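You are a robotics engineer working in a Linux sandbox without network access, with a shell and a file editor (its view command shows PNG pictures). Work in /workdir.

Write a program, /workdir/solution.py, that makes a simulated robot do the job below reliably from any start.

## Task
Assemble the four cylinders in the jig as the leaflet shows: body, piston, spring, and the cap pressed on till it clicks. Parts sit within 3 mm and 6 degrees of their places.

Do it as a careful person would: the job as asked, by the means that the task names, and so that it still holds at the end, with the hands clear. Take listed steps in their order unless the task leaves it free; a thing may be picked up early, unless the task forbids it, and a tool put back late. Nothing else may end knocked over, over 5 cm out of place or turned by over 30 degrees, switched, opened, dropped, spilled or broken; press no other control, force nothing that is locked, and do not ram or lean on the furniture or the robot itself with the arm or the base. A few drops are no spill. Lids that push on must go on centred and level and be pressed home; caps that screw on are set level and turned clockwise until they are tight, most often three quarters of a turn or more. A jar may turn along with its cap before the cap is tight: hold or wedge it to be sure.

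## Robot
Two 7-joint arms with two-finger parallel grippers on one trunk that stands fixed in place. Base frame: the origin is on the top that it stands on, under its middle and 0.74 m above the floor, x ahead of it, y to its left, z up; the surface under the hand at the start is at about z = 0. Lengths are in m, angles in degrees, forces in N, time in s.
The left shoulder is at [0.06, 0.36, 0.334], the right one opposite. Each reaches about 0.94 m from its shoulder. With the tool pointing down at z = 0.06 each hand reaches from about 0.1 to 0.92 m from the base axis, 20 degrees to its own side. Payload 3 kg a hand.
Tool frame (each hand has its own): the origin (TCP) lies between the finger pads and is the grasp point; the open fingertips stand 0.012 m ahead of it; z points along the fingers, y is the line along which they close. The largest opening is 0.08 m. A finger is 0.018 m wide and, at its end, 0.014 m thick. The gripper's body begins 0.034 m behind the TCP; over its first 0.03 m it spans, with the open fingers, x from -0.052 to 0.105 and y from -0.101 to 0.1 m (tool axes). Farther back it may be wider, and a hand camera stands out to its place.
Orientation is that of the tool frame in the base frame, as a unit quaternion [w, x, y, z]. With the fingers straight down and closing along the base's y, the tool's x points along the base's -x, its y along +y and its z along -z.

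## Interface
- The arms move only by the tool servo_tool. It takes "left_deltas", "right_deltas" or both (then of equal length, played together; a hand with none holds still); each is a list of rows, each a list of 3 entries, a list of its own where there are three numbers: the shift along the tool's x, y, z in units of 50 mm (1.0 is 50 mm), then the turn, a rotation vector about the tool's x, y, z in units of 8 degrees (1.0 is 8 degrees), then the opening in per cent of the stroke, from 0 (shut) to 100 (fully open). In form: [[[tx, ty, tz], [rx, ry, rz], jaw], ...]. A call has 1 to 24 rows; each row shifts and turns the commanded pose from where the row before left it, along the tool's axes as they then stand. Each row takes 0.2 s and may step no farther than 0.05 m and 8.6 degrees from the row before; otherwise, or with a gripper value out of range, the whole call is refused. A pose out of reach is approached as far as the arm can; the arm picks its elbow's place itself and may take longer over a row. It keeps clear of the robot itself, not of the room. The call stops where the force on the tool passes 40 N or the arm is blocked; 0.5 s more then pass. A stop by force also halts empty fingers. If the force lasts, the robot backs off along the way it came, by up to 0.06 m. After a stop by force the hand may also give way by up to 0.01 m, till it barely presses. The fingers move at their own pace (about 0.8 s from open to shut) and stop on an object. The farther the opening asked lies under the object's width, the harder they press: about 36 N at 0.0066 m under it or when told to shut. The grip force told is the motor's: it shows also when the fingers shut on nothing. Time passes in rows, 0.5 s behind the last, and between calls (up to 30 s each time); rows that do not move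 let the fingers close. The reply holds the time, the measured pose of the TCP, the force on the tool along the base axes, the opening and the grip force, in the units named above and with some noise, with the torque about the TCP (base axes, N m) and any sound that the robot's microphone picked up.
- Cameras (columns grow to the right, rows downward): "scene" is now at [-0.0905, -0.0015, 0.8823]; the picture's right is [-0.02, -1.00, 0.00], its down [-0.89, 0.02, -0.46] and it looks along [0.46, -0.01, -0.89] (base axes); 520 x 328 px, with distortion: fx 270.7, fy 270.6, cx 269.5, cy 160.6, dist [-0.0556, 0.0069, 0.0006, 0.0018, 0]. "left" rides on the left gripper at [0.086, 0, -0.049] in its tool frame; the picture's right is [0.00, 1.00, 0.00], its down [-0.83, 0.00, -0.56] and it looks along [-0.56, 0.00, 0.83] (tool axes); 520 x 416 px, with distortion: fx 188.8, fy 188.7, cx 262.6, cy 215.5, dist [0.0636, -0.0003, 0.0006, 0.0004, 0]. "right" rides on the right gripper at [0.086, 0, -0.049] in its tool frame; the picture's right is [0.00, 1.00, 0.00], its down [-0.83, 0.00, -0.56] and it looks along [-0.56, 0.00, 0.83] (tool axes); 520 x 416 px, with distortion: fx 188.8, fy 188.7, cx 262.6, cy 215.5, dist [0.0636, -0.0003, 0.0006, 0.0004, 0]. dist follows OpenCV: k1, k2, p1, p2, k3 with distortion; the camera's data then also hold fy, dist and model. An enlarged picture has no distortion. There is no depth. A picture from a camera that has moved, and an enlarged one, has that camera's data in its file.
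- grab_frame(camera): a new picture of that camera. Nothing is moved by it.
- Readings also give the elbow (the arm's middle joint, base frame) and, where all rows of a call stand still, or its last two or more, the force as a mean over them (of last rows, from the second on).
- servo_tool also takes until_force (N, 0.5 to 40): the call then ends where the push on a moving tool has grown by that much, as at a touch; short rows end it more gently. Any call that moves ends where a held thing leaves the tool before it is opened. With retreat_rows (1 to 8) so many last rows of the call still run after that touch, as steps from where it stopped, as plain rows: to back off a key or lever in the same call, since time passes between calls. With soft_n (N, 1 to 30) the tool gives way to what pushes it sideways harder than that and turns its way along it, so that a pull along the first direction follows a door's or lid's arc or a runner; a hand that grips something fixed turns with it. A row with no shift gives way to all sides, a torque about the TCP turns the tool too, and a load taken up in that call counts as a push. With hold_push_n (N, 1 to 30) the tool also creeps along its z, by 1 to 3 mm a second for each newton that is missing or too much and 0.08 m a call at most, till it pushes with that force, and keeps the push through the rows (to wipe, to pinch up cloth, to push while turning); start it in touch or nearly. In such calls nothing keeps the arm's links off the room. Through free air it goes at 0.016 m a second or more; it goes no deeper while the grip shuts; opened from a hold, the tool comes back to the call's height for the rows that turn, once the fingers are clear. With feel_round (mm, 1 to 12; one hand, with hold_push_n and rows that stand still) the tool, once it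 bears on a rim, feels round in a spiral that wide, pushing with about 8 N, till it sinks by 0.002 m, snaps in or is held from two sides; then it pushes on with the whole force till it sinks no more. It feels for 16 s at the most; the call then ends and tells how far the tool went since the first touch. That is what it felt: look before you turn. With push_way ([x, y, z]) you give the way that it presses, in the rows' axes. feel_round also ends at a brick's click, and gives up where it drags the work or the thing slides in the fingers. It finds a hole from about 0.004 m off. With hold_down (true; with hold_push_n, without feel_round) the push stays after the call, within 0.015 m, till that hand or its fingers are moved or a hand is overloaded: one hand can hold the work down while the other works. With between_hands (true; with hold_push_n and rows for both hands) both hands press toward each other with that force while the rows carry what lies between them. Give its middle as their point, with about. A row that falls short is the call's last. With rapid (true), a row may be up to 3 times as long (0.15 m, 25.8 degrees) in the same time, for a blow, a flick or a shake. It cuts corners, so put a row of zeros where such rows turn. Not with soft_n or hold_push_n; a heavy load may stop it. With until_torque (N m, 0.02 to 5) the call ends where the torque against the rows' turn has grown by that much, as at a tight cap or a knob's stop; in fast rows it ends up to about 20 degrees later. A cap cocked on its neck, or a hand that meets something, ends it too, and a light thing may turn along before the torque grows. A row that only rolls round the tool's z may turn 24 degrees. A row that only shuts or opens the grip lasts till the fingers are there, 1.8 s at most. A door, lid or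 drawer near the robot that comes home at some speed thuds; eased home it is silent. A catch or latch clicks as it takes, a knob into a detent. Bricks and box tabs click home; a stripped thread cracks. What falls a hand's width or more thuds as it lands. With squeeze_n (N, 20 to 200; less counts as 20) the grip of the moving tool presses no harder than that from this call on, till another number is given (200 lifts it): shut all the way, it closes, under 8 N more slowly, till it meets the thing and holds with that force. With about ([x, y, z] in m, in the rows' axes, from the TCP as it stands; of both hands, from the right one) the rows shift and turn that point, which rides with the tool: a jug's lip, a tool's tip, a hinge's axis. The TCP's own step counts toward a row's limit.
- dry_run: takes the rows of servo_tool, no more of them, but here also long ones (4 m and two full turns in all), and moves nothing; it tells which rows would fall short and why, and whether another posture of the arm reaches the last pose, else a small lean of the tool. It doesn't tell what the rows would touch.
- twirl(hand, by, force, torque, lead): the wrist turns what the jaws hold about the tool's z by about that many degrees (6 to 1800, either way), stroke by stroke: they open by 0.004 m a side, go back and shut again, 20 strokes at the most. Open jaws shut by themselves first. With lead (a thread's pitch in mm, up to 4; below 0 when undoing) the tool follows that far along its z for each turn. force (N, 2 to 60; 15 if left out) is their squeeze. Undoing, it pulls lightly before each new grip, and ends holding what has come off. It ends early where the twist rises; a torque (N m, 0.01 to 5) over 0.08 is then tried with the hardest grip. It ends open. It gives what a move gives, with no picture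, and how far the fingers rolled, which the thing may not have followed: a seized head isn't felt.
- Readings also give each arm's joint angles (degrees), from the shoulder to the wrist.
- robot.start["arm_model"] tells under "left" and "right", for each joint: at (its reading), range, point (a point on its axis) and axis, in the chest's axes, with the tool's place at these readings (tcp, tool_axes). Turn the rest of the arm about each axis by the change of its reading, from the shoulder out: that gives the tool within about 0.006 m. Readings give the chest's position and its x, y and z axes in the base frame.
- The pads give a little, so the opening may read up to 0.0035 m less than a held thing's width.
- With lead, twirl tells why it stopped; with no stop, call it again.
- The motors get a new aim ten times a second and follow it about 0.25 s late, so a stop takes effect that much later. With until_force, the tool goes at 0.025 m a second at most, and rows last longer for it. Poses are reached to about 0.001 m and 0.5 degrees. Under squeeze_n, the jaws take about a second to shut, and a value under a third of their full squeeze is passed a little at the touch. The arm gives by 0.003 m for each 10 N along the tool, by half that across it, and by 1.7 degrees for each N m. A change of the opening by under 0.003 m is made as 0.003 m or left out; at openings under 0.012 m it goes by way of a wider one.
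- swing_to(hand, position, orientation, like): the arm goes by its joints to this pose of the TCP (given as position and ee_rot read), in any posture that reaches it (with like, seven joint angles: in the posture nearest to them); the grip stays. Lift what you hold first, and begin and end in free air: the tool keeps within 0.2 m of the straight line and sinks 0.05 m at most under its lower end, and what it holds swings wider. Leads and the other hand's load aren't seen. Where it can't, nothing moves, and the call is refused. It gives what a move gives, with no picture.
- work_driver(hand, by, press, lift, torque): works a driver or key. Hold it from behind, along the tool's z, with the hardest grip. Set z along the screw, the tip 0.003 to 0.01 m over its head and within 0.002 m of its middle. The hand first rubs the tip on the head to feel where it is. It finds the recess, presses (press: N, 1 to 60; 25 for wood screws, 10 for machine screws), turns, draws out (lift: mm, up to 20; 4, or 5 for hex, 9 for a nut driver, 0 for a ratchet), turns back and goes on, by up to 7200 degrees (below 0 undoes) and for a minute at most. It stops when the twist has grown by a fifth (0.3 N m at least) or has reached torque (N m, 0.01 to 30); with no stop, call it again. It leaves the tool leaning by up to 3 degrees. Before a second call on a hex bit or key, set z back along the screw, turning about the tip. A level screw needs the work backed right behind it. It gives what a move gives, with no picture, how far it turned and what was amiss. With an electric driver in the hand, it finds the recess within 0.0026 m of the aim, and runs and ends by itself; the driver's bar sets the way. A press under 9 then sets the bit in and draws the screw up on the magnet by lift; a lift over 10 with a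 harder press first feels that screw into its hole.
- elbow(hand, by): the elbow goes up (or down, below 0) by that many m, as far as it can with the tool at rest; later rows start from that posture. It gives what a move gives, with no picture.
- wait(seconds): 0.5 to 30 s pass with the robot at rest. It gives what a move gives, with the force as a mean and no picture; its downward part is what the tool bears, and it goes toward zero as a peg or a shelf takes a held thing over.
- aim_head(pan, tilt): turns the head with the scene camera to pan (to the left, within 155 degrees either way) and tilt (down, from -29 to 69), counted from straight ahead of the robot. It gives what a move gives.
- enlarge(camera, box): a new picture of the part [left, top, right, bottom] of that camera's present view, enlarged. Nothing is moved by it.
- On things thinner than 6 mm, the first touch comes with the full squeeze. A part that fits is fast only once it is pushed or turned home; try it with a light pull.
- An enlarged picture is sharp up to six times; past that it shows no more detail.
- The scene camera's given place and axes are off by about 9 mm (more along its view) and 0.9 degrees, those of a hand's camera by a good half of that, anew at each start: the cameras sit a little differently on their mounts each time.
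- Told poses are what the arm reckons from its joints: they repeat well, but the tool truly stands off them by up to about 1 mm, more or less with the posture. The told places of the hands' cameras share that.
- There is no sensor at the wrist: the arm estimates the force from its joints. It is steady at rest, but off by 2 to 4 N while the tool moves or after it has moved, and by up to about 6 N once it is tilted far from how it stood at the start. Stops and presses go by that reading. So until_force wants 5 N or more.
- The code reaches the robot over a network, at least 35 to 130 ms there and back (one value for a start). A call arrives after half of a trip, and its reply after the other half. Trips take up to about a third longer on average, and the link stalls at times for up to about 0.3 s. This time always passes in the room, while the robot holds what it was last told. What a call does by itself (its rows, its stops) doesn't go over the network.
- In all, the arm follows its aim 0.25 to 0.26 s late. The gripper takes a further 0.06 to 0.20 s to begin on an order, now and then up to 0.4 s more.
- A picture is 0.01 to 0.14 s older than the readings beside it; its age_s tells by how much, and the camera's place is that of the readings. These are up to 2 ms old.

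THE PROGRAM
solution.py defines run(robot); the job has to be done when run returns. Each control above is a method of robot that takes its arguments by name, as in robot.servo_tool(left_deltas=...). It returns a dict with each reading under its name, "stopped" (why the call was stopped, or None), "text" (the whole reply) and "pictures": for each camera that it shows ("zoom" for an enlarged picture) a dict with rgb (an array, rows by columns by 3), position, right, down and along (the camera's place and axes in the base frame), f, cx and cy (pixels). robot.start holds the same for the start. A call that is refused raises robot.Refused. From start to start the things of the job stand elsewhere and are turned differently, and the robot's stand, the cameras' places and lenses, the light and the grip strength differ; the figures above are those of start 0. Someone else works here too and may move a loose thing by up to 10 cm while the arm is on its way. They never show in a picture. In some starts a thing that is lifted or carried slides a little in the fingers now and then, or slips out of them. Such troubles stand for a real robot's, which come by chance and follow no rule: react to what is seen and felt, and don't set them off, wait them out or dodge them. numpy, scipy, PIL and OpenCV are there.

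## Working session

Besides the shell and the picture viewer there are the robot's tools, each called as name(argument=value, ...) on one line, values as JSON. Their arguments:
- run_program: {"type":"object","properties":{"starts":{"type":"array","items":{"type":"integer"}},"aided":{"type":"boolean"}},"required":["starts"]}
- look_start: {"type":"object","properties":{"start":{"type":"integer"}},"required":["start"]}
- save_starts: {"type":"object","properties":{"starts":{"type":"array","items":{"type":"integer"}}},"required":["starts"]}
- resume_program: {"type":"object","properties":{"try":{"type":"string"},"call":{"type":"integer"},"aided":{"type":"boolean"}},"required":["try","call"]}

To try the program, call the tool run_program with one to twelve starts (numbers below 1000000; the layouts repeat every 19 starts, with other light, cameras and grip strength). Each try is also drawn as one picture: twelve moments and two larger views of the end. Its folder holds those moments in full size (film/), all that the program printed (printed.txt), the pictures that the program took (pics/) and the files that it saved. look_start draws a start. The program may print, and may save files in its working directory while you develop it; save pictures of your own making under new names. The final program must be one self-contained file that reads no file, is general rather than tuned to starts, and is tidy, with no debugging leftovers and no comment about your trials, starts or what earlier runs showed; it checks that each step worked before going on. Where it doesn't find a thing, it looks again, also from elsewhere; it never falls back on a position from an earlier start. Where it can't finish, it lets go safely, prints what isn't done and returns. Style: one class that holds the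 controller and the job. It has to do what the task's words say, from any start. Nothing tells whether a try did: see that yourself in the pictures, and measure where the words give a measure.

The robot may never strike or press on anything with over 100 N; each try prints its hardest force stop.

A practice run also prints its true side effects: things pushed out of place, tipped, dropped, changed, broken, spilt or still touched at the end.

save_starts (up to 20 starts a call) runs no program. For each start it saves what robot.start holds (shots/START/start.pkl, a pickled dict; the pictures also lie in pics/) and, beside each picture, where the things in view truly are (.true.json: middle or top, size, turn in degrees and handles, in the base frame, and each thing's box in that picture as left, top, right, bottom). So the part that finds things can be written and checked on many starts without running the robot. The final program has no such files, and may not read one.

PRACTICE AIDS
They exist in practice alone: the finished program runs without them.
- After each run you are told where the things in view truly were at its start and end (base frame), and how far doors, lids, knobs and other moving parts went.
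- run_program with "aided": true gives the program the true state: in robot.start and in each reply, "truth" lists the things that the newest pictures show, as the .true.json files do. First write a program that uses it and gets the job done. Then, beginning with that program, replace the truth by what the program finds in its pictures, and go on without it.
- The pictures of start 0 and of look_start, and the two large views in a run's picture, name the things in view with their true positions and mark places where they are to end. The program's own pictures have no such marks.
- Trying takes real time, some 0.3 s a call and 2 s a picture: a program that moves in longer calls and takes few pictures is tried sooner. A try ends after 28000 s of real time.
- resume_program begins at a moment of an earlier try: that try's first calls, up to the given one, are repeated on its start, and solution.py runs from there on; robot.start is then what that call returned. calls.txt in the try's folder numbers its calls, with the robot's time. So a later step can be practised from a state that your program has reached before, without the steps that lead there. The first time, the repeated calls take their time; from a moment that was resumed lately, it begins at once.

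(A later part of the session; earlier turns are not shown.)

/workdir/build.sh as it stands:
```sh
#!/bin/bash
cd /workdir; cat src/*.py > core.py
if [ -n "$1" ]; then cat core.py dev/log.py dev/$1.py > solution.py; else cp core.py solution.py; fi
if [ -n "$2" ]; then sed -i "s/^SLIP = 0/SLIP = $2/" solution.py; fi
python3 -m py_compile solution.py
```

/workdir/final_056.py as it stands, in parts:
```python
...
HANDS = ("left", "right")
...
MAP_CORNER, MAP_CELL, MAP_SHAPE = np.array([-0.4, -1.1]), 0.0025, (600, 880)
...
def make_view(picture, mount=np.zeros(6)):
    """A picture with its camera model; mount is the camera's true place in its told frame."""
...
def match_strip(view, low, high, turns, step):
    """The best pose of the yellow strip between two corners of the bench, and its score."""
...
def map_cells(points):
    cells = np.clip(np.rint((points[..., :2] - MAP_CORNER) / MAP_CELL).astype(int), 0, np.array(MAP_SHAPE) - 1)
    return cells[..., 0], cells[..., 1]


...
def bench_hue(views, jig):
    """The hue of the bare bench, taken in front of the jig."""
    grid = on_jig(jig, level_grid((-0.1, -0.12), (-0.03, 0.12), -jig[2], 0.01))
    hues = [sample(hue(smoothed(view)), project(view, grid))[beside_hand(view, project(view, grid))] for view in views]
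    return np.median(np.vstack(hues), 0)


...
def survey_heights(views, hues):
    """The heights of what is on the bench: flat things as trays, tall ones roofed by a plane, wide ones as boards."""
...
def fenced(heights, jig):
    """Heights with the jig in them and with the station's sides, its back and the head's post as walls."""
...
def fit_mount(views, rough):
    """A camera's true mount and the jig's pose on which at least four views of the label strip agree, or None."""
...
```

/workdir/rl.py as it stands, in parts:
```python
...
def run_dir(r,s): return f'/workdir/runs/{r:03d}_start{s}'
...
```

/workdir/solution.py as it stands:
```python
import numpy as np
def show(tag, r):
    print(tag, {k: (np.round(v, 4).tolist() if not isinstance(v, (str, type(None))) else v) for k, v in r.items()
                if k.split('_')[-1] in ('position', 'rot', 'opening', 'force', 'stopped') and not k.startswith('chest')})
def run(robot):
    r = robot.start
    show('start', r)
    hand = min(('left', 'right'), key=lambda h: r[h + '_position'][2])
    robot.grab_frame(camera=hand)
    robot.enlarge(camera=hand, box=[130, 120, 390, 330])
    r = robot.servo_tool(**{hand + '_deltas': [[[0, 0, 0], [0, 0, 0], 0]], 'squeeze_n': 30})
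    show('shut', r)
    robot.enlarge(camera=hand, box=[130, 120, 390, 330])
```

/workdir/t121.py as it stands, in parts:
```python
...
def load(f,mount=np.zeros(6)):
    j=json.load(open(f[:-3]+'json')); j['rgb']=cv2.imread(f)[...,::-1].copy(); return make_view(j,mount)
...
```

resume_program(try="058_start363", call=369)

```text
start 363: the program ran to its end; ended at 590 s after 4 calls; force stops 0; side effects: cy bodies is still touched; cy spring0 is still touched; picture: runs/059_start363/film.png
truly, at the start (base frame, m): black cylinder body middle [0.368, -0.02, 0.041], turned -90.0 degrees; small silver piston middle [0.428, -0.44, 0.024], turned -89.0 degrees; return spring middle [0.437, 0.095, 0.01], turned -91.0 degrees; red cylinder body middle [0.405, 0.117, 0.017], turned -91.0 degrees; large black piston middle [0.308, -0.442, 0.024], turned -89.0 degrees; silver cylinder body middle [0.261, 0.119, 0.017], turned -91.0 degrees; large black piston middle [0.488, -0.44, 0.024], turned -89.0 degrees; return spring middle [0.483, -0.168, 0.007], turned 33.0 degrees; black cylinder body middle [0.333, 0.118, 0.017], turned -91.0 degrees; small silver piston middle [0.368, -0.441, 0.024], turned -89.0 degrees; return spring middle [0.507, -0.661, 0.007], turned 70.0 degrees; blue end cap middle [0.299, -0.568, 0.01], turned -98.0 degrees; blue end cap middle [0.367, -0.577, 0.01], turned -98.0 degrees; blue end cap middle [0.434, -0.586, 0.01], turned -98.0 degrees; long green tray middle [0.398, -0.441, 0.005], turned -89.0 degrees; leaflet middle [0.648, -0.296, 0.133], turned -91.0 degrees
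truly, at the end (base frame, m): black cylinder body middle [0.298, -0.117, 0.027], turned -105.0 degrees; small silver piston middle [0.299, -0.322, 0.037], turned -59.0 degrees; return spring middle [0.445, 0.095, 0.011], turned -109.0 degrees; red cylinder body middle [0.298, -0.185, 0.027], turned -120.0 degrees; large black piston middle [0.298, -0.185, 0.037], turned 105.0 degrees; silver cylinder body middle [0.298, -0.254, 0.027], turned -105.0 degrees; large black piston middle [0.298, -0.254, 0.037], turned -59.0 degrees; black cylinder body middle [0.299, -0.322, 0.027], turned -46.0 degrees; small silver piston middle [0.298, -0.118, 0.037], turned 75.0 degrees; blue end cap middle [0.232, -0.559, 0.01], turned -98.0 degrees; blue end cap middle [0.299, -0.568, 0.01], turned -98.0 degrees; blue end cap middle [0.367, -0.577, 0.01], turned -98.0 degrees; blue end cap middle [0.434, -0.586, 0.01], turned -98.0 degrees; long grey tray middle [0.349, 0.158, 0.005], turned -106.0 degrees; pressure gauge middle [0.473, 0.237, 0.027], turned -90.0 degrees; solenoid coil middle [0.37, 0.262, 0.017], turned -92.0 degrees
start {'stopped': None, 'left_position': [0.4457, 0.0923, 0.0184], 'left_ee_rot': [0.002, 0.799, 0.601, 0.005], 'left_ft_force': [0.7, -0.6, 0.2], 'left_opening': 0.0158, 'left_grip_force': 32.0, 'right_position': [0.3549, -0.3597, 0.6869], 'right_ee_rot': [-0.003, 0.0, 1.0, -0.002], 'right_ft_force': [1.3, 0.9, -0.4], 'right_opening': 0.08, 'right_grip_force': 0.1}
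shut {'stopped': None, 'left_position': [0.4457, 0.0923, 0.0184], 'left_ee_rot': [0.002, 0.799, 0.601, 0.005], 'left_ft_force': [0.5, -0.8, 0.8], 'left_opening': 0.0158, 'left_grip_force': 32.3, 'right_position': [0.3549, -0.3597, 0.6869], 'right_ee_rot': [-0.003, 0.0, 1.0, -0.002], 'right_ft_force': [1.3, 0.8, -0.4], 'right_opening': 0.08, 'right_grip_force': 0.0}
```

```bash
cd /workdir && cp final_056.py solution.py && ls runs/059_start363/pics | tail -8 && python3 - <<'E'
import glob,cv2,numpy as np,os
fs=sorted(glob.glob('runs/059_start363/pics/*.png'),key=lambda f:int(os.path.basename(f).split('_')[0]))[-3:]
ims=[cv2.resize(cv2.imread(f),(640,512)) for f in fs[:2]]
cv2.imwrite('o.png',np.hstack(ims))
E
cat src/70_job.py; cat dev/log.py | head -70
```

```text
413_left.json
413_left.png
414_zoom.json
414_zoom.png
416_zoom.json
416_zoom.png

    # ---------------------------------------------------------------- the job

    def rank(self, thing, seat):
        """The order in which parts are taken: what has fallen on the jig, then what stands, the nearest first."""
        return not over_plate(self.jig["left"], middle_of(thing)), not stands(thing), gap(thing, self.seats[seat])

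    def add_part(self, seat):
        """One try at fetching the next part for a seat and fitting it."""
        name = self.wanted[seat][len(self.stacks[seat])]
        if self.search_stands and not any(thing.name == name for thing in self.parts):
            self.search_all()
            self.search_lost(name, self.seats[seat].place)
        choices = [thing for thing in self.parts if thing.name == name]
        if not choices:
            return
        missing = self.missing(name)
        hand = self.pick(min(choices, key=lambda thing: self.rank(thing, seat)), seat)
        if self.holds(hand) and is_reversed(self.held[hand]):
            hand = self.pass_over(hand)
        if self.holds(hand) and can_fit(self.held[hand]) and self.insert(hand, seat):
            self.leave_on(hand, seat)
        elif self.holds(hand):
            self.put_down(hand)
        if self.missing(name) > missing:
            self.held[hand] = None
            self.search_seats(hand, name, self.last_seen)
            self.search_lost(name, self.last_seen)

    def assemble(self):
        """All bodies, then all pistons, all springs and all caps, each cap pressed home at once."""
        for step, seat in itertools.product(range(4), range(4)):
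            for _ in range(TRIES_PER_STEP):
                if len(self.stacks[seat]) == step:
                    self.add_part(seat)
                if len(self.stacks[seat]) == 4 and seat not in self.pressed:
                    self.press(seat)

    def finish(self):
        """Sets down what is still held, raises both arms and tells what is not done."""
        for hand in HANDS:
            try:
                if self.holds(hand):
                    self.put_down(hand)
                self.park(hand)
            except Exception as trouble:
                print(f"While clearing away: {trouble}.")
        if not self.stacks:
            print("Not done: no cylinder is assembled.")
        for seat, stack in enumerate(self.stacks):
            if seat not in self.pressed:
                lacking = ", ".join(self.wanted[seat][len(stack):]) or "its cap's click"
                print(f"Not done: cylinder {seat + 1} from the left lacks {lacking}.")

    def work(self):
        try:
            self.survey()
            self.assemble()
        except Exception as trouble:
            print(f"Stopped: {trouble}.")
        self.finish()


def run(robot):
    Assembler(robot).work()


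import copy, pickle, sys, time, traceback
np.set_printoptions(precision=4, suppress=True, linewidth=200)


class Logged:
    def __init__(self, robot):
        self._r = robot; self.start = robot.start; self.Refused = robot.Refused
        self.tag = ''; self.last = robot.start; self.n = 0; self.truth = []; self.out = open('log.pkl', 'wb'); self.verbose = False
        self.t0 = time.time(); self.pics = 0

    def note(self, **kw):
        pickle.dump(dict(note=True, n=self.n, **kw), self.out); self.out.flush()

    def __getattr__(self, name):
        def call(**kw):
            self.n += 1
            try:
                r = getattr(self._r, name)(**kw)
            except self.Refused as e:
                print(f'  #{self.n} {name} REFUSED {e}'); raise
            if name == 'dry_run':
                return r
            if r.get('truth') is not None and r.get('pictures'):
                self.truth = r['truth']
            if 'left_position' in r:
                self.last = r
                pickle.dump(dict(reply=True, n=self.n, what=name, state={a: b for a, b in r.items() if a not in ('pictures', 'arm_model', 'truth')}), self.out)
                extra = [l for l in r['text'].split('\n') if not l.startswith(('left', 'right', 'chest', 'head', 'time', 'truth', 'stops so far', 'hardest press'))]
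                h = kw.get('hand') or ('left' if 'left_deltas' in kw else 'right')
                if r['stopped'] or extra or self.verbose:
                    print(f'  #{self.n} {name} t={r["time"]} {h} p={r[h+"_position"]} F={r[h+"_ft_force"]} op={r[h+"_opening"]}/{r[h+"_grip_force"]} q={np.round(r[h+"_joint angles"])} stop={str(r["stopped"])[:70]} {[e[:200] for e in extra if not e.startswith("stopped in row")]}')
            for k, p in (r.get('pictures') or {}).items():
                self.pics += 1
                p = dict(p); p['rgb'] = cv2.imencode('.png', np.asarray(p['rgb']))[1]
                pickle.dump(dict(n=self.n, tag=self.tag, cam=kw.get('camera'), box=kw.get('box'), pic=p, truth=r.get('truth'),
                                 state={a: b for a, b in self.last.items() if a not in ('pictures', 'text', 'arm_model', 'truth')}), self.out)
                self.out.flush()
            return r
        return call


class Slipping(Logged):
    """Fault injection: opens the fingers at a random moment of some carries."""
    def __init__(self, robot):
        super().__init__(robot); self.slips = []; self.due = None; self.was = False; self.watch = None; self.count = {}
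        self.rng = np.random.default_rng(int(abs(robot.start['left_position'][0]) * 1e4) + SLIP)

    def look(self, name, kw):
        r = Logged.__getattr__(self, name)(**kw)
        if self.watch and r.get('truth'):
            name, p, before, e = self.watch
            c = [t for t in r['truth'] if NAMES.get(t['name']) == name and np.linalg.norm(np.array(t['centre'])[:2] - p[:2]) < 0.25
                 and all(np.linalg.norm(np.array(t['centre']) - b) > 0.008 for b in before)]
            if c:
                t = min(c, key=lambda t: np.linalg.norm(np.array(t['centre'])[:2] - p[:2]))
                e += ['->', np.round(np.array(t['centre']) * 1e3).astype(int).tolist(), 'tilt', t['tilt']]; self.watch = None
        return r

    def enlarge(self, **kw): return self.look('enlarge', kw)

    def servo_tool(self, **kw):
        real = Logged.__getattr__(self, 'servo_tool'); a = self.a
        h = 'left' if 'left_deltas' in kw else 'right'; rows = kw[h + '_deltas']
        holding = a.holds(h) and a.jaw[h] == 0 and 'squeeze_n' not in kw
        if holding and not self.was:
            name = a.held[h].name; key = (name, sum(map(len, a.stacks)))
            self.due = self.last['time'] + self.rng.uniform(1.0, 5.5) if self.rng.random() < 0.5 and key not in self.count and self.tag == 'grip' else None
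            self.count[key] = 1
```

View /workdir/o.png

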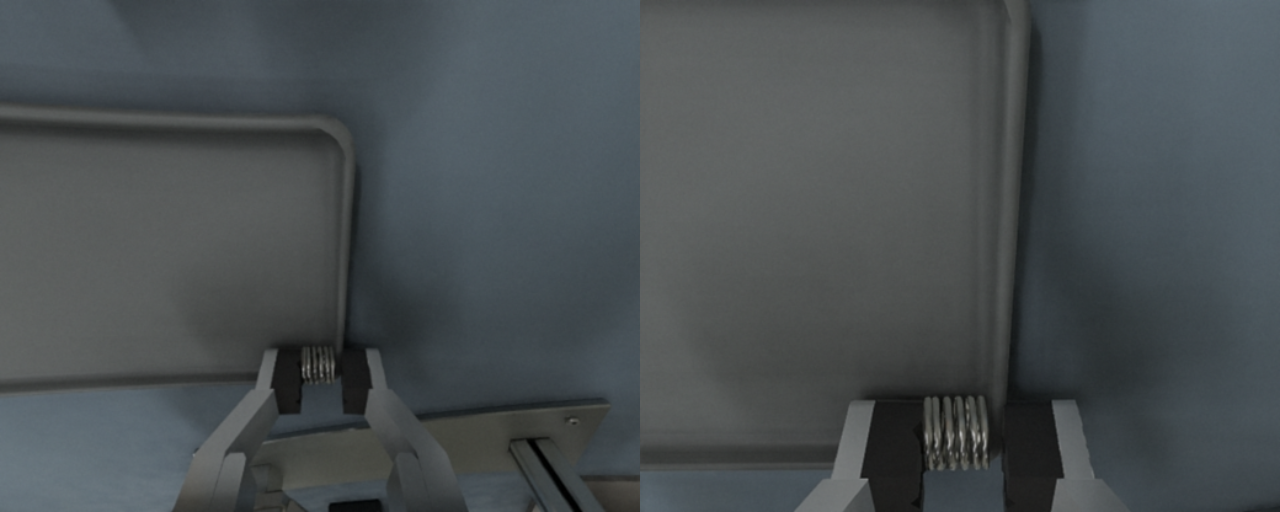

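```bash
cd /workdir && cat src/50_search.py; cat dev/trace.py; sed -n 70,140p dev/log.py; cat rl.py
```

```text
    # ---------------------------------------------------------------- finding the parts

    def update_map(self, more=()):
        self.heights = with_things(self.bench, [*self.known(), *more])

    def scan(self, hand, spots, height=0.35):
        """Enlarged views of squares of the bench, each with the whole picture from the same stand."""
        self.take_turn(hand)
        self.set_jaw(hand, STROKE)
        tiles = []
        for spot in spots:
            if self.look_down(hand, spot, height, 0):
                tiles.append(self.tile(hand, spot, 0.34 * height))
                tiles[-1].whole = self.frame(hand)
        return tiles

    def tile(self, hand, spot, reach):
        """An enlarged view of a square of the bench, with the stand from which it is taken."""
        tile = self.enlarge(hand, spot + box_skin((-reach, -reach, 0), np.array([reach, reach, 0.01]), 1))
        tile.spot, tile.reach, tile.stand = spot, reach, (hand, *self.pose(hand), self.joints(hand))
        return tile

    def scan_half(self, hand, shift=(0.0, 0.0), height=0.35):
        """Scans that side of the station on which an arm stands."""
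        side = 1 if hand == "left" else -1
        spots = [on_jig(self.jig[hand], [ahead + shift[0], side * (aside + shift[1]), -STRIP_HEIGHT])
                 for k, aside in enumerate((0.06, 0.19, 0.32, 0.44)) for ahead in (-0.07, 0.08, 0.23)[::(-1) ** k]]
        return self.scan(hand, spots, height)

    def survey(self):
        """Finds the jig, calibrates both hand cameras on it, maps the bench and lists the parts."""
        for hand in HANDS:
            self.park(hand)
        rough = self.find_jig()
        self.heights = fenced(guessed_heights(rough), rough)
        self.bench = np.zeros(MAP_SHAPE, np.float32)
        tiles, hues, labels = [], [], []
        for hand in HANDS:
            self.take_turn(hand)
            labels += self.calibrate(hand, rough)
            half = self.scan_half(hand)
            hues += [bench_hue([tile.whole for tile in half], self.jig[hand])] * len(half)
            tiles += half
        jig = np.mean([self.jig[hand] for hand in HANDS], 0)
        self.bench = fenced(survey_heights([tile.whole for tile in tiles], hues), jig)
        for label in label_middles():
            colour = colour_at(labels, on_jig(jig, [label]))
            piston = "silver piston" if colour == "black" else "black piston"
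            self.wanted.append([f"{colour} body", piston, "spring", "cap"])
            self.seats.append(make_thing("seat", on_jig(jig, label + [SEAT_BEHIND_STRIP, 0, 0])))
            self.stacks.append([])
        for name in PARTS:
            self.note_parts(tiles, name)
        self.bench = with_stock(self.bench, self.parts + self.seats)
        self.tiles, self.stock = tiles, list(self.parts)

    def missing(self, name):
        """How many parts of a kind are neither in the jig nor known on the bench."""
        return sum(self.wanted, []).count(name) - sum(thing.name == name for thing in self.known())

    def known(self):
        return self.parts + sum(self.stacks, [])

    def is_new(self, thing):
        """Whether a sighting is of no known part, and not one that close looks have failed to bear out."""
        doubts = sum(other.name == thing.name and gap(thing, other) < 0.008 for other in self.doubted)
        alike = [other for other in self.known() if other.colour == thing.colour or thing.name == "spring"]
        return doubts < 3 and all(gap(thing, other) > 0.009 for other in alike)

    def is_open(self, thing):
        """Whether a part could stand here, with what is known to stand about."""
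        low = ndimage.minimum(self.bench[map_cells(middle_of(thing) + 0.015 * spokes(UP, heading(0), 8))]) < 0.06
        free = all(gap(thing, other) > 0.4 * (thing.width + other.width) + 0.004 for other in self.known())
        return low and free and thing.place[0] > 0.05 and self.is_new(thing)

    def floor_at(self, point):
        """The height of the bench, or of the tray, the jig or the fitted body, under a point."""
        for body in (stack[0] for stack in self.stacks if stack):
            if np.linalg.norm((body.place - point)[:2]) < body.width / 2:
                return body.place[2] + body.height
        if over_plate(self.jig["left"], point):
            return STRIP_HEIGHT
        return min(self.bench[map_cells(point + 0.006 * spokes(UP, heading(0), 8))].min(), TRAY_FLOOR)

    def note(self, thing):
        """Lists a part; a spring, whose height the views don't tell, is set on what is under it."""
        if thing.name == "spring":
            thing.place += UP * (self.floor_at(middle_of(thing)) - lowest(thing))
        self.parts.append(thing)
        self.update_map()

    def note_parts(self, tiles, name):
        """Lists the missing parts of a kind that these views show standing; springs may also lie."""
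        for tilt in (0, 90) if name == "spring" else [0]:
            if self.missing(name) > 0:
                for thing in find_parts(tiles, name, tilt, self.is_open, self.missing(name)):
                    self.note(thing)

    def examine(self, hand, name, point):
        """Lists a part if close views show one near a point, however it stands or lies there."""
        yaw, around = azimuth(self.outward(hand, point)), point + 0.048 * CUBE * [1, 1, 0.4]
        if name == "spring":
            guess = make_thing(name, np.append(point[:2], self.floor_at(point)))
            thing, = self.measure(hand, [guess], 0.018, yaw, least=STRAY_SCORE) or [None]
        else:
            sides = [UP] + [UP + 0.55 * heading(yaw + way) for way in (-100, 0, 100)]
            views = [self.enlarge(hand, around) for up in sides if self.look_down(hand, point, 0.15, yaw, upward=up)]
            highest = np.clip(self.heights[map_cells(point + 0.02 * spokes(UP, heading(0), 8))].max(), 0.016, 0.06)
            thing = views and fit_fallen(views, name, point, np.arange(0.002, highest + 0.004, 0.007))
        if thing and self.is_new(thing):
            self.note(thing)

    def search_lost(self, name, point):
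        """Looks for one missing part: at what has changed since the survey, nearest first, and last on the seats."""
        missing, tiles, examined = self.missing(name), list(self.tiles), []
        stock = [thing for thing in self.stock if thing.name.split()[-1] == name.split()[-1]]
        while tiles and 0 < missing == self.missing(name):
            costs = [np.linalg.norm(tile.spot - point) + 0.07 * self.is_parked(tile.stand[0]) for tile in tiles]
            earlier = tiles.pop(np.argmin(costs))
            hand = earlier.stand[0]
            self.take_turn(hand)
            self.set_jaw(hand, STROKE)
            if self.travel(*earlier.stand):
                tile = self.tile(hand, earlier.spot, earlier.reach)
                for spot in fresh_spots(tile, earlier, name, self.known(), stock)[:3]:
                    looks = sum(np.linalg.norm(spot - other) < 0.02 for other in examined)
                    if self.missing(name) == missing and looks < 2:
                        examined.append(spot)
                        self.examine(hand, name, spot)
        for seat in sorted(self.seats, key=lambda seat: np.linalg.norm(seat.place - point)):
            if 0 < missing == self.missing(name):
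                self.examine(hand, name, seat.place + UP * 0.02)

    def search_all(self):
        """Looks for missing parts all over the station, from other stands than before."""
        shift, height = self.search_stands.pop(0)
        for hand in HANDS:
            if any(self.missing(name) > 0 for name in PARTS):
                tiles = self.scan_half(hand, shift, height)
                for name in PARTS:
                    self.note_parts(tiles, name)

    def measure(self, hand, things, reach, yaw, like=None, least=CLOSE_SCORE):
        """Things as they stand now, from a close view straight down; None if they aren't seen within reach."""
        first = things[0]
        if not self.look_down(hand, middle_of(first), 0.16, yaw, like):
            return None
        view = self.enlarge(hand, middle_of(first) + (0.025 + reach) * CUBE * [1, 1, 0.3])
        if first.name != "spring":
            return fit_rigid(view, things, reach)
        seen = [spring for score, spring in springs_seen(view, first, reach) if score > least and self.is_new(spring)]
        return seen[:1] or None
SLIP = 0


NAMES={'black cylinder body':'black body','red cylinder body':'red body','silver cylinder body':'silver body','small silver piston':'silver piston','large black piston':'black piston','return spring':'spring','blue end cap':'cap'}
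def short(x):
    if isinstance(x, SimpleNamespace) and hasattr(x, 'section'):
        return f"<{x.name} {np.round(x.place*1e3,1).tolist()} ax{np.round(x.axis,2).tolist()}>"
    if isinstance(x, np.ndarray) and x.shape == (3, 3):
        return f"R(yaw {azimuth(np.cross(x[:,1],UP)):.0f} tilt {np.degrees(np.arcsin(x[2,0])):.0f})"
    if isinstance(x, np.ndarray) and x.shape == (7,): return 'q' + str(np.round(np.degrees(x)).astype(int).tolist())
    if isinstance(x, np.ndarray) and x.shape == (3,): return str(np.round(x * 1e3, 1).tolist())
    if isinstance(x, (list, tuple)): return '[' + (', '.join(map(short, x)) if len(x) < 6 else f'{len(x)} items') + ']'
    if isinstance(x, float): return f'{x:.4f}'
    return str(x)[:30]


def run(robot):
    R = (Slipping if SLIP else Logged)(robot); a = Assembler(R); R.a = a; depth = [0]
    def plain(x):
        if isinstance(x, SimpleNamespace): return x if hasattr(x, 'section') else None
        if isinstance(x, (list, tuple)): return [plain(y) for y in x] if len(x) < 20 else None
        return x if isinstance(x, (str, float, int, bool, np.ndarray, np.bool_)) else None
    def vs_truth(th):
        c = [t for t in R.truth if NAMES.get(t['name']) == th.name]
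        if not c: return ''
        t = min(c, key=lambda t: np.linalg.norm(t['centre'] - middle_of(th)))
        return f" | off truth {np.round((middle_of(th) - t['centre']) * 1e3, 1).tolist()} tilt {t['tilt']}"
    def wrap(name, quiet=False):
        f = getattr(a, name)
        def g(*args, **kw):
            tag, n0 = R.tag, R.n; R.tag = name; depth[0] += 1; t0 = time.process_time()
            given = copy.deepcopy(plain(list(args))); text = short(list(args)) if name not in ('plan_grasp', 'calibrate') else ''
            before = copy.deepcopy(a.held); count = len(a.parts)
            try: out = f(*args, **kw)
            except Exception:
                traceback.print_exc(file=sys.stdout); raise
            finally: depth[0] -= 1; R.tag = tag
            more = ''
            if name == 'measure' and out: more = vs_truth(out[0])
            if name in ('line_up', 'grip', 'pick'):
                h = out if name == 'pick' else args[0] if name == 'line_up' else args[1]
                more = f" held {short(a.held[h])} holds {a.holds(h)}" + (vs_truth(carried(a.held[h], *a.pose(h))) if a.held[h] and name == 'line_up' else '')
                if name == 'line_up': text = ''; more += f" was {short(before[h])} shift {short(out - a.seats[args[1]].place)}"
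            if name == 'lower': text = ''; more = f" F={a.state[args[0] + '_ft_force']}"
            if name in ('add_part', 'press', 'search_seats'): more = f" stacks {[len(s) for s in a.stacks]} clicked {sorted(a.clicked)}"
            if name == 'search_all': more = f' missing {[n for n in PARTS if a.missing(n)]}'
            if name == 'examine': more = ' ' + short(a.parts[-1]) + vs_truth(a.parts[-1]) if len(a.parts) > count else ' nothing'
            if name == 'search_lost': more = ' found' if len(a.parts) > count else ' NOT FOUND' if a.missing(args[0]) else ''
            if name == 'put_down': more = f' held {short(before[args[0]])} tilt {righting_tilt(before[args[0]]):.0f} lean {lean_left(before[args[0]]):.0f} at {short(a.last_seen)}'
            if name == 'calibrate': R.note(hand=args[0], mount=a.mount[args[0]], jig=a.jig[args[0]])
            if name == 'survey':
                R.note(bench=a.bench.astype(np.float16), parts=a.parts); print('wanted', [w[0] for w in a.wanted], 'missing', {n: a.missing(n) for n in PARTS if a.missing(n)})
            R.note(call=name, n0=n0, args=given, out=plain(out), held=before, stacks=copy.deepcopy(a.stacks), seats=copy.deepcopy(a.seats), parts=copy.deepcopy(a.parts))
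            if not quiet or not out:
                print('  ' * depth[0] + f"#{n0}-{R.n} t={R.last['time']:.0f} cpu{time.process_time() - t0:.1f} {name}{text} -> {short(out) if name != 'calibrate' else len(out)}{more}", flush=True)
            if name in EVENTS and (name != 'measure' or not out) or 'NOT F' in more or 'nothing' in more or name == 'grip' and not a.holds(args[1]):
                events.append(f"{name[:8]}@{n0}")
            return out
        setattr(a, name, g)
    events = []; EVENTS = 'search_all measure put_down ease_off pass_over'.split()
    for name in 'pass_over survey calibrate search_lost examine search_all measure plan_grasp lower pick grip line_up put_down insert leave_on search_seats press add_part ease_off'.split(): wrap(name)
    for name in 'travel look_down come_over scan'.split(): wrap(name, True)
    out = open('trace.txt', 'w'); real = sys.stdout; sys.stdout = out
    try:
        if 'flip_some' in globals(): a.assemble = lambda: flip_some(a, R)
        a.work()
    except Exception:
        traceback.print_exc(file=out); traceback.print_exc(file=real)
    finally:
        sys.stdout = real; out.close()
    print(*[l for l in open('trace.txt') if l.startswith(('Not done', 'Stopped', 'While'))], end='')
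    for e in vars(R).get('slips', []): print('  slip', *e)
    print('stacks', [len(s) for s in a.stacks], 'pressed', sorted(a.pressed), 'calls', R.n, 'pics', R.pics, 'time', R.last['time'], 'bumps', sum(map(len, a.bumps.values())), *events)
            self.count[key] = 1
        self.was = holding
        ends = self.last['time'] + np.cumsum([max(0.2, np.linalg.norm(r[0]) * 2 * ('until_force' in kw)) for r in rows])
        if not holding or self.due is None or ends[-1] + 0.9 < self.due or 'hold_push_n' in kw:
            return real(**kw)
        k = min(int(np.searchsorted(ends, self.due)), len(rows) - 1); k = k if ends[k] > self.due else int(self.rng.integers(len(rows)))
        self.due = None; held = a.held[h]; wide = (held.width + 0.006) / 0.0008
        new = rows[:k] + [[r[0], r[1], wide] for r in rows[k:k + 3]]
        real(**dict(kw, **{h + '_deltas': new}))
        r = dict(real(**{h + '_deltas': [[[0, 0, 0], [0, 0, 0], 0]] * 2}))
        r['stopped'] = 'the held thing left the tool'; p = np.array(r[h + '_position'])
        e = [f'#{self.n}', held.name, self.tag, np.round(p * 1e3).astype(int).tolist()]; self.slips.append(e)
        self.watch = (held.name, p, [middle_of(t) for t in a.parts + sum(a.stacks, [])], e); print('SLIP', *e)
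        return r
from t12 import *
import core,glob,os
exec(open('/workdir/dev/trace.py').read().split('def run')[0])
def run_dir(r,s): return f'/workdir/runs/{r:03d}_start{s}'
def calls(L,name): return [l for l in L if l.get('call')==name]
def pics(L,c,tag=None):
    M={l['hand']:l['mount'] for l in L if l.get('note') and 'mount' in l}; out=[]
    for l in L:
        if 'pic' in l and c['n0']<l['n']<=c['n'] and (tag is None or l['tag']==tag):
            v=make_view(l['pic'],M.get(l['cam'],np.zeros(6))); v.l=l; out.append(v)
    return out
def tool(l,h):
    w,x,y,z=l['state'][h+'_ee_rot']; return np.array(l['state'][h+'_position']),Rotation.from_quat([x,y,z,w]).as_matrix()
def draw(v,things,s=1):
    im=bgr(v,s); p,_=outline(things,v.place)
    for u in project(v,p): cv2.circle(im,tuple(np.int32(np.rint(((u+0.5)*s-0.5)*16))),8,(0,0,255),-1,cv2.LINE_AA,4)
    return im
def nearest(l,th):
    c=[t for t in l['truth'] or [] if NAMES.get(t['name'])==th.name]
    return min(c,key=lambda t:np.linalg.norm(t['centre']-middle_of(th))) if c else None
class Fake:
    class Refused(Exception): pass
    def __init__(s,k): s.start=pickle.load(open(f'/workdir/shots/{k%19}/start.pkl','rb'))
def rebuild(L,n,s=0):
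    "an Assembler as it was after robot call n"
    a=Assembler(Fake(s))
    for l in L:
        if l['n']>n: break
        if l.get('reply'): a.state=l['state']
        if 'mount' in l: a.mount[l['hand']]=l['mount']; a.jig[l['hand']]=l['jig']
        if 'bench' in l: a.bench=np.float32(l['bench'])
        if 'call' in l: a.parts,a.stacks,a.seats=l['parts'],l['stacks'],l['seats']
    a.update_map(); return a
```

```bash
cd /workdir && cat src/40_calib.py; grep -n "def update_map" -A22 src/*.py | cut -d- -f3-; grep -n "def with_things" -A18 src/*.py | cut -d- -f3-; ls runs/057*; nproc
```

```text
    # ---------------------------------------------------------------- cameras

    def frame(self, camera):
        self.lens[camera] = make_view(self.robot.grab_frame(camera=camera)["pictures"][camera], self.mount[camera])
        return self.lens[camera]

    def lens_at(self, hand, place, axes):
        """The model of a hand's camera with the tool at this pose."""
        lens = SimpleNamespace(**vars(self.lens[hand]))
        lens.told_place, lens.told_axes = place + axes @ CAMERA_ON_TOOL, axes @ CAMERA_AXES
        return remount(lens, self.mount[hand])

    def enlarge(self, hand, points):
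        """An enlarged picture of these points from where the hand is."""
        box = box_around(self.lens_at(hand, *self.pose(hand)), points)
        reply = self.robot.enlarge(camera=hand, box=[int(round(v)) for v in box])
        return make_view(reply["pictures"]["zoom"], self.mount[hand])

    def look_down(self, hand, point, height, yaw, like=None, upward=UP):
        """Brings a hand's camera over a point, straight or aslant, as nearly as the arm and the things around allow."""
        outward = azimuth(self.outward(hand, point))
        slants = [np.zeros(3), 0.8 * heading(outward)]
        slants += [slant * heading(outward + way) for slant in (0.2, 0.45) for way in range(0, 360, 90)]
        turns, options = (0, -45, 45, -100, 100, 180), []
        for turn, tilt, slant, more in itertools.product(turns, (8, 22, 36), slants, (0, 0.05, 0.11)):
            axes, eye = tool_axes(yaw + turn, tilt), point + (upward + slant) * (height + more)
            place, sight = eye - axes @ CAMERA_ON_TOOL, np.linspace(point + UP * 0.04, eye, 30)
            column, row = project(self.lens_at(hand, place, axes), point) / self.lens[hand].rgb.shape[1::-1]
            hidden = np.mean(sight[:, 2] < self.bench[map_cells(sight)] - 0.015)
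            if 0.17 < row < 0.6:
                cost = abs(turn) / 60 + tilt / 60 + 5 * np.linalg.norm(slant) + 8 * more + abs(column - 0.5)
                options.append((cost + 12 * hidden, hand, place, axes))
        return self.go_to_best(options, 0.015, like)

    def find_jig(self):
        """The jig's rough pose by the head camera; the head turns if the jig isn't in view."""
        turns = np.radians(np.arange(-30, 31, 3))
        for pan in (None, 0, -25, 25):
            if pan is not None:
                self.state = self.robot.aim_head(pan=pan, tilt=60)
            score, jig = match_strip(self.frame("scene"), (0.1, -0.5), (0.6, 0.5), turns, 0.003)
            if score > 0.12:
                return jig
        raise RuntimeError("the jig was not found")

    def calibrate(self, hand, rough):
        """Finds a hand camera's true mount, and the jig as that arm reckons, from views of the label strip."""
        side, views = 1 if hand == "right" else -1, []
        for farther in (0, 0.04, 0.08):
            for roll, tilt, distance, shift in CALIBRATION_STANDS:
                aim = on_jig(rough, [shift[0], side * shift[1], 0])
                outward = self.outward(hand, aim)
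                lean = turned(np.cross(UP, unit(outward)) * np.clip((0.36 - np.linalg.norm(outward)) * 4, 0, 0.6))
                axes = lean @ tool_axes(azimuth(outward) + side * roll, tilt)
                place = aim - (distance + farther) * axes[:, 2]
                if self.go_to_best([(20 * more, hand, place - more * axes[:, 2], axes) for more in (0, 0.03)]):
                    views.append(self.frame(hand))
            fit = fit_mount(views, rough)
            if fit is not None:
                self.mount[hand], self.jig[hand] = fit
                return [remount(view, self.mount[hand]) for view in views]
        raise RuntimeError(f"the {hand} hand's camera could not be calibrated on the jig's label strip")
src/50_search.py:4:    def update_map(self, more=()):
        self.heights = with_things(self.bench, [*self.known(), *more])

    def scan(self, hand, spots, height=0.35):
        """Enlarged views of squares of the bench, each with the whole picture from the same stand."""
        self.take_turn(hand)
        self.set_jaw(hand, STROKE)
        tiles = []
        for spot in spots:
            if self.look_down(hand, spot, height, 0):
                tiles.append(self.tile(hand, spot, 0.34 * height))
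                tiles[-1].whole = self.frame(hand)
        return tiles

    def tile(self, hand, spot, reach):
        """An enlarged view of a square of the bench, with the stand from which it is taken."""
        tile = self.enlarge(hand, spot + box_skin((-reach, -reach, 0), np.array([reach, reach, 0.01]), 1))
        tile.spot, tile.reach, tile.stand = spot, reach, (hand, *self.pose(hand), self.joints(hand))
        return tile

    def scan_half(self, hand, shift=(0.0, 0.0), height=0.35):
        """Scans that side of the station on which an arm stands."""
        side = 1 if hand == "left" else -1
src/16_find.py:109:def with_things(heights, things):
    heights = heights.copy()
    for points in map(skin_of, things):
        np.maximum.at(heights, map_cells(points), points[:, 2])
    return with_slopes(heights)


def find_parts(tiles, name, tilt, is_open, count):
    """Up to so many parts of one kind, at one tilt, that overlapping views from above show, the plainest first."""
    floors = (0.003, CHUTE_FLOOR) if "body" in name else (0.003,)
    seen = [(score, thing, tile) for tile in tiles for floor in floors
            for score, thing in sightings(tile, poses_of(name, tile.spot + UP * floor, tilt), tile.reach, 0.001)
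            if is_open(thing)]
    seen.sort(key=lambda sighting: -sighting[0])
    found = []
    for weighed in range(150):
        if not seen or weighed >= 35 and len(found) >= count:
            break
        score, thing, first = seen[0]
runs/057_start325:
calls.txt
film
film.png
log.pkl
pics
printed.txt
solution.py
trace.txt

runs/057_start344:
calls.txt
film
film.png
log.pkl
pics
printed.txt
solution.py
trace.txt
2
```

```bash
cd /workdir && ./build.sh && cmp solution.py final_056.py && cat t12.py | head -30; grep -n "spring" runs/057_start344/trace.txt | grep -n "grip\|measure" | cut -c1-330 | tail -8;  grep -n "spring" runs/057_start325/trace.txt | grep "grip\|measure" | cut -c1-330 | tail -8; cat > t122.py <<'E'
from rl import *
import json
from pm import pics as runpics
def pic_of(f):
    j=json.load(open(f[:-3]+'json')); j['rgb']=cv2.imread(f)[...,::-1].copy(); return j
def survey_of(run,s):
    P=runpics(run,s); rough=None
    sc=[f for n,t,f in P if f.endswith('scene.png')][0]
    rough=match_strip(make_view(pic_of(sc),np.zeros(6)),(0.1,-0.5),(0.6,0.5),np.radians(np.arange(-30,31,3)),0.003)[1]
    wholes,hues,M,J=[],[],{},{}
    for h in HANDS:
        fr=[(n,f) for n,t,f in P if f.endswith(h+'.png') and n<130]; zn={n for n,t,f in P if 'zoom' in f}
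        cal=[make_view(pic_of(f),np.zeros(6)) for n,f in fr if n-1 not in zn]
        M[h],J[h]=fit_mount(cal,rough)
        w=[make_view(pic_of(f),M[h]) for n,f in fr if n-1 in zn]
        wholes+=w; hues+=[bench_hue(w,J[h])]*len(w)
    jig=np.mean(list(J.values()),0)
    return fenced(survey_heights(wholes,hues),jig),M,J,wholes,hues
if __name__=='__main__':
    out=[]
    for run,s in [(58,363),(56,344)]:
        b,M,J,w,hu=survey_of(run,s); pickle.dump((b,M,J),open(f'cache/survey{s}.pkl','wb')); out.append(b)
    for s in (344,325):
        L=load(run_dir(57,s)); out.append(np.float32([l for l in L if 'bench' in l][0]['bench']))
    ims=[]
    for b in out:
        i0,j0=map_cells(np.array([0.18,0.02])); i1,j1=map_cells(np.array([0.52,0.21]))
        im=cv2.applyColorMap(np.uint8(np.clip(b[i0:i1,j0:j1]/0.02,0,1)*255),cv2.COLORMAP_JET); im=cv2.resize(im,None,fx=4,fy=4,interpolation=cv2.INTER_NEAREST)
        c=((np.array([0.437,0.095])-MAP_CORNER)/MAP_CELL-[i0,j0]+0.5)*4; cv2.circle(im,(int(c[1]),int(c[0])),11,(255,255,255),1)
        ims.append(im)
    cv2.imwrite('o.png',np.hstack(ims))
E
time python3 t122.py
```

```text
from dl import *
from core import *
import sys,time,pickle
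NAMES={'black cylinder body':'black body','red cylinder body':'red body','silver cylinder body':'silver body','small silver piston':'silver piston','large black piston':'black piston','return spring':'spring','blue end cap':'cap'}
def truth(s):
    return [t for t in pickle.load(open(f'cache/map{s}.pkl','rb'))[3] if t['name'] in NAMES]
def aim(v):
    d=v.axes@np.r_[(np.array(v.rgb.shape[1::-1])/2-v.centre)/v.focal,1]; return v.place-d*v.place[2]/d[2]
if __name__=='__main__':
  for s in sys.argv[1:]:
    L=load('cache/s'+s); V=views(L,'tile'); T=truth(s); t0=time.time()
    out={}
    for name,z,tilt in [('black body',.003,0),('black body',.028,0),('red body',.003,0),('silver piston',.003,0),('black piston',.003,0),('cap',.003,0),('spring',.003,0),('spring',.002,90)]:
        pk=[]
        for v in V:
            c=aim(v)+UP*z
            things=[resting(name,c,tilt,y) for y in (range(0,180,15) if tilt else [0])]
            sh,m=match_map(v,things,0.13,0.001); m=m.max(0)
            for i in np.argwhere((m==ndimage.maximum_filter(m,15))&(m>0.15)): pk.append((m[tuple(i)],c+sh[tuple(i)]))
        pk.sort(key=lambda p:-p[0]); keep=[]
        for p in pk:
            if all(np.linalg.norm(p[1]-q[1])>0.012 for q in keep): keep.append(p)
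        o=[]
        for sc,p in keep[:9]:
            t=min(T,key=lambda t:np.linalg.norm(np.array(t['centre'][:2])-p[:2])); d=np.linalg.norm(np.array(t['centre'][:2])-p[:2])
            o.append(f"{sc:.2f}"+(''.join(w[0] for w in NAMES[t['name']].split()).upper()+('L' if t['tilt'] else '') if d<0.008 else '-'))
        print(s,name,z,tilt,len(keep),' '.join(o))
    print(time.time()-t0)
6:139:    #306-312 t=496 cpu0.0 grip[<spring [482.5, -168.0, 0.0] ax[0.0, 0.0, 1.0]>, left, [482.5, -168.0, 14.3], R(yaw 30 tilt 0), q[51, 49, 0, 94, 0, 37, 81]] -> None held <spring [-0.1, 0.0, 14.2] ax[-0.0, -0.0, -1.0]> holds True
9:148:    #324-327 t=526 cpu0.3 measure[right, [<spring [505.8, -660.6, 0.0] ax[0.0, 0.0, 1.0]>], 0.0180, -15.0000, q[-30, 43, -2, 103, -8, 63, -11]] -> [<spring [506.6, -661.1, 0.0] ax[0.0, 0.0, 1.0]>] | off truth [-0.4, -0.1, 0.0] tilt 0[]
10:157:    #327-333 t=537 cpu0.0 grip[<spring [506.6, -661.1, 0.0] ax[0.0, 0.0, 1.0]>, right, [506.6, -661.1, 17.2], R(yaw -15 tilt 30), q[-30, 43, -2, 103, -8, 64, -11]] -> None held <spring [-8.8, -0.0, 14.3] ax[0.5, 0.0, -0.86]> holds True
13:166:    #343-345 t=555 cpu0.3 measure[right, [<spring [430.3, 95.4, 11.0] ax[1.0, -0.03, 0.0]>], 0.0180, -1.9989, q[62, 37, -12, 121, -40, 14, 94]] -> [<spring [444.1, 96.4, 11.0] ax[-0.99, 0.1, 0.0]>] | off truth [0.1, 2.1, 1.0] tilt 90[]
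14:175:    #345-351 t=568 cpu0.1 grip[<spring [444.1, 96.4, 11.0] ax[-0.99, 0.1, 0.0]>, right, [430.2, 97.9, 20.7], R(yaw -6 tilt -20), q[66, 38, -15, 121, -34, 15, 94]] -> None held <spring [-9.9, -0.0, 14.4] ax[0.94, 0.0, -0.34]> holds True
18:188:      #365-367 t=597 cpu0.3 measure[left, [<spring [521.3, 92.5, 0.0] ax[0.0, 0.0, 1.0]>], 0.0180, -30.1194] -> [<spring [520.6, 96.7, 0.0] ax[0.0, 0.0, 1.0]>] | off truth [0.6, -0.3, 0.0] tilt 0[]
21:193:    #367-369 t=599 cpu0.3 measure[left, [<spring [520.6, 96.7, 0.0] ax[0.0, 0.0, 1.0]>], 0.0180, -60.0000, q[30, 32, 0, 129, 0, 19, -30]] -> [<spring [520.8, 96.4, 0.0] ax[0.0, 0.0, 1.0]>] | off truth [0.8, -0.6, 0.0] tilt 0[]
22:202:    #369-375 t=612 cpu0.1 grip[<spring [520.8, 96.4, 0.0] ax[0.0, 0.0, 1.0]>, left, [520.8, 96.4, 14.3], R(yaw -60 tilt 0), q[30, 32, 0, 128, 0, 19, -30]] -> None held <spring [-0.2, 0.0, 14.2] ax[0.0, -0.0, -1.0]> holds True
143:    #323-329 t=515 cpu0.0 grip[<spring [483.1, -167.2, 0.0] ax[0.0, 0.0, 1.0]>, left, [483.1, -167.2, 14.3], R(yaw 30 tilt 0), q[51, 49, 0, 94, 0, 37, 81]] -> None held <spring [-0.7, -0.0, 14.5] ax[0.01, 0.0, -1.0]> holds True
152:    #341-343 t=543 cpu0.3 measure[right, [<spring [506.9, -662.1, 0.0] ax[0.0, 0.0, 1.0]>], 0.0180, -15.0000, q[-30, 43, -2, 102, -8, 64, -11]] -> [<spring [507.1, -662.5, 0.0] ax[0.0, 0.0, 1.0]>] | off truth [0.1, -1.5, 0.0] tilt 0[]
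161:    #343-349 t=555 cpu0.0 grip[<spring [507.1, -662.5, 0.0] ax[0.0, 0.0, 1.0]>, right, [507.1, -662.5, 17.2], R(yaw -15 tilt 30), q[-30, 43, -2, 102, -8, 64, -11]] -> None held <spring [-7.8, -0.0, 15.0] ax[0.51, 0.01, -0.86]> holds True
170:    #359-361 t=573 cpu0.3 measure[right, [<spring [430.8, 95.9, 11.0] ax[1.0, -0.03, 0.0]>], 0.0180, -1.9989, q[62, 37, -12, 121, -40, 14, 94]] -> [<spring [445.8, 94.4, 11.0] ax[-0.99, 0.1, 0.0]>] | off truth [1.8, 1.2, 1.0] tilt 90[]
180:    #361-368 t=586 cpu0.1 grip[<spring [445.8, 94.4, 11.0] ax[-0.99, 0.1, 0.0]>, right, [431.8, 95.9, 20.7], R(yaw -6 tilt -20), q[65, 38, -14, 121, -35, 15, 94]] -> None held <spring [-9.5, -0.0, 18.8] ax[0.94, 0.0, -0.34]> holds True
193:      #382-384 t=613 cpu0.2 measure[left, [<spring [519.7, 92.8, 0.0] ax[0.0, 0.0, 1.0]>], 0.0180, -30.1580] -> [<spring [519.2, 94.3, 0.0] ax[0.0, 0.0, 1.0]>] | off truth [0.2, 0.3, 0.0] tilt 0[]
198:    #384-386 t=616 cpu0.2 measure[left, [<spring [519.2, 94.3, 0.0] ax[0.0, 0.0, 1.0]>], 0.0180, -60.0000, q[30, 32, 0, 129, 0, 19, -30]] -> [<spring [519.1, 94.0, 0.0] ax[0.0, 0.0, 1.0]>] | off truth [0.1, 0.0, 0.0] tilt 0[]
207:    #386-392 t=628 cpu0.1 grip[<spring [519.1, 94.0, 0.0] ax[0.0, 0.0, 1.0]>, left, [519.1, 94.0, 14.3], R(yaw -60 tilt 0), q[30, 32, 0, 129, 0, 19, -30]] -> None held <spring [-0.3, -0.0, 13.3] ax[0.0, 0.01, -1.0]> holds True
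real	0m11.631s
user	0m10.984s
sys	0m0.727s
```

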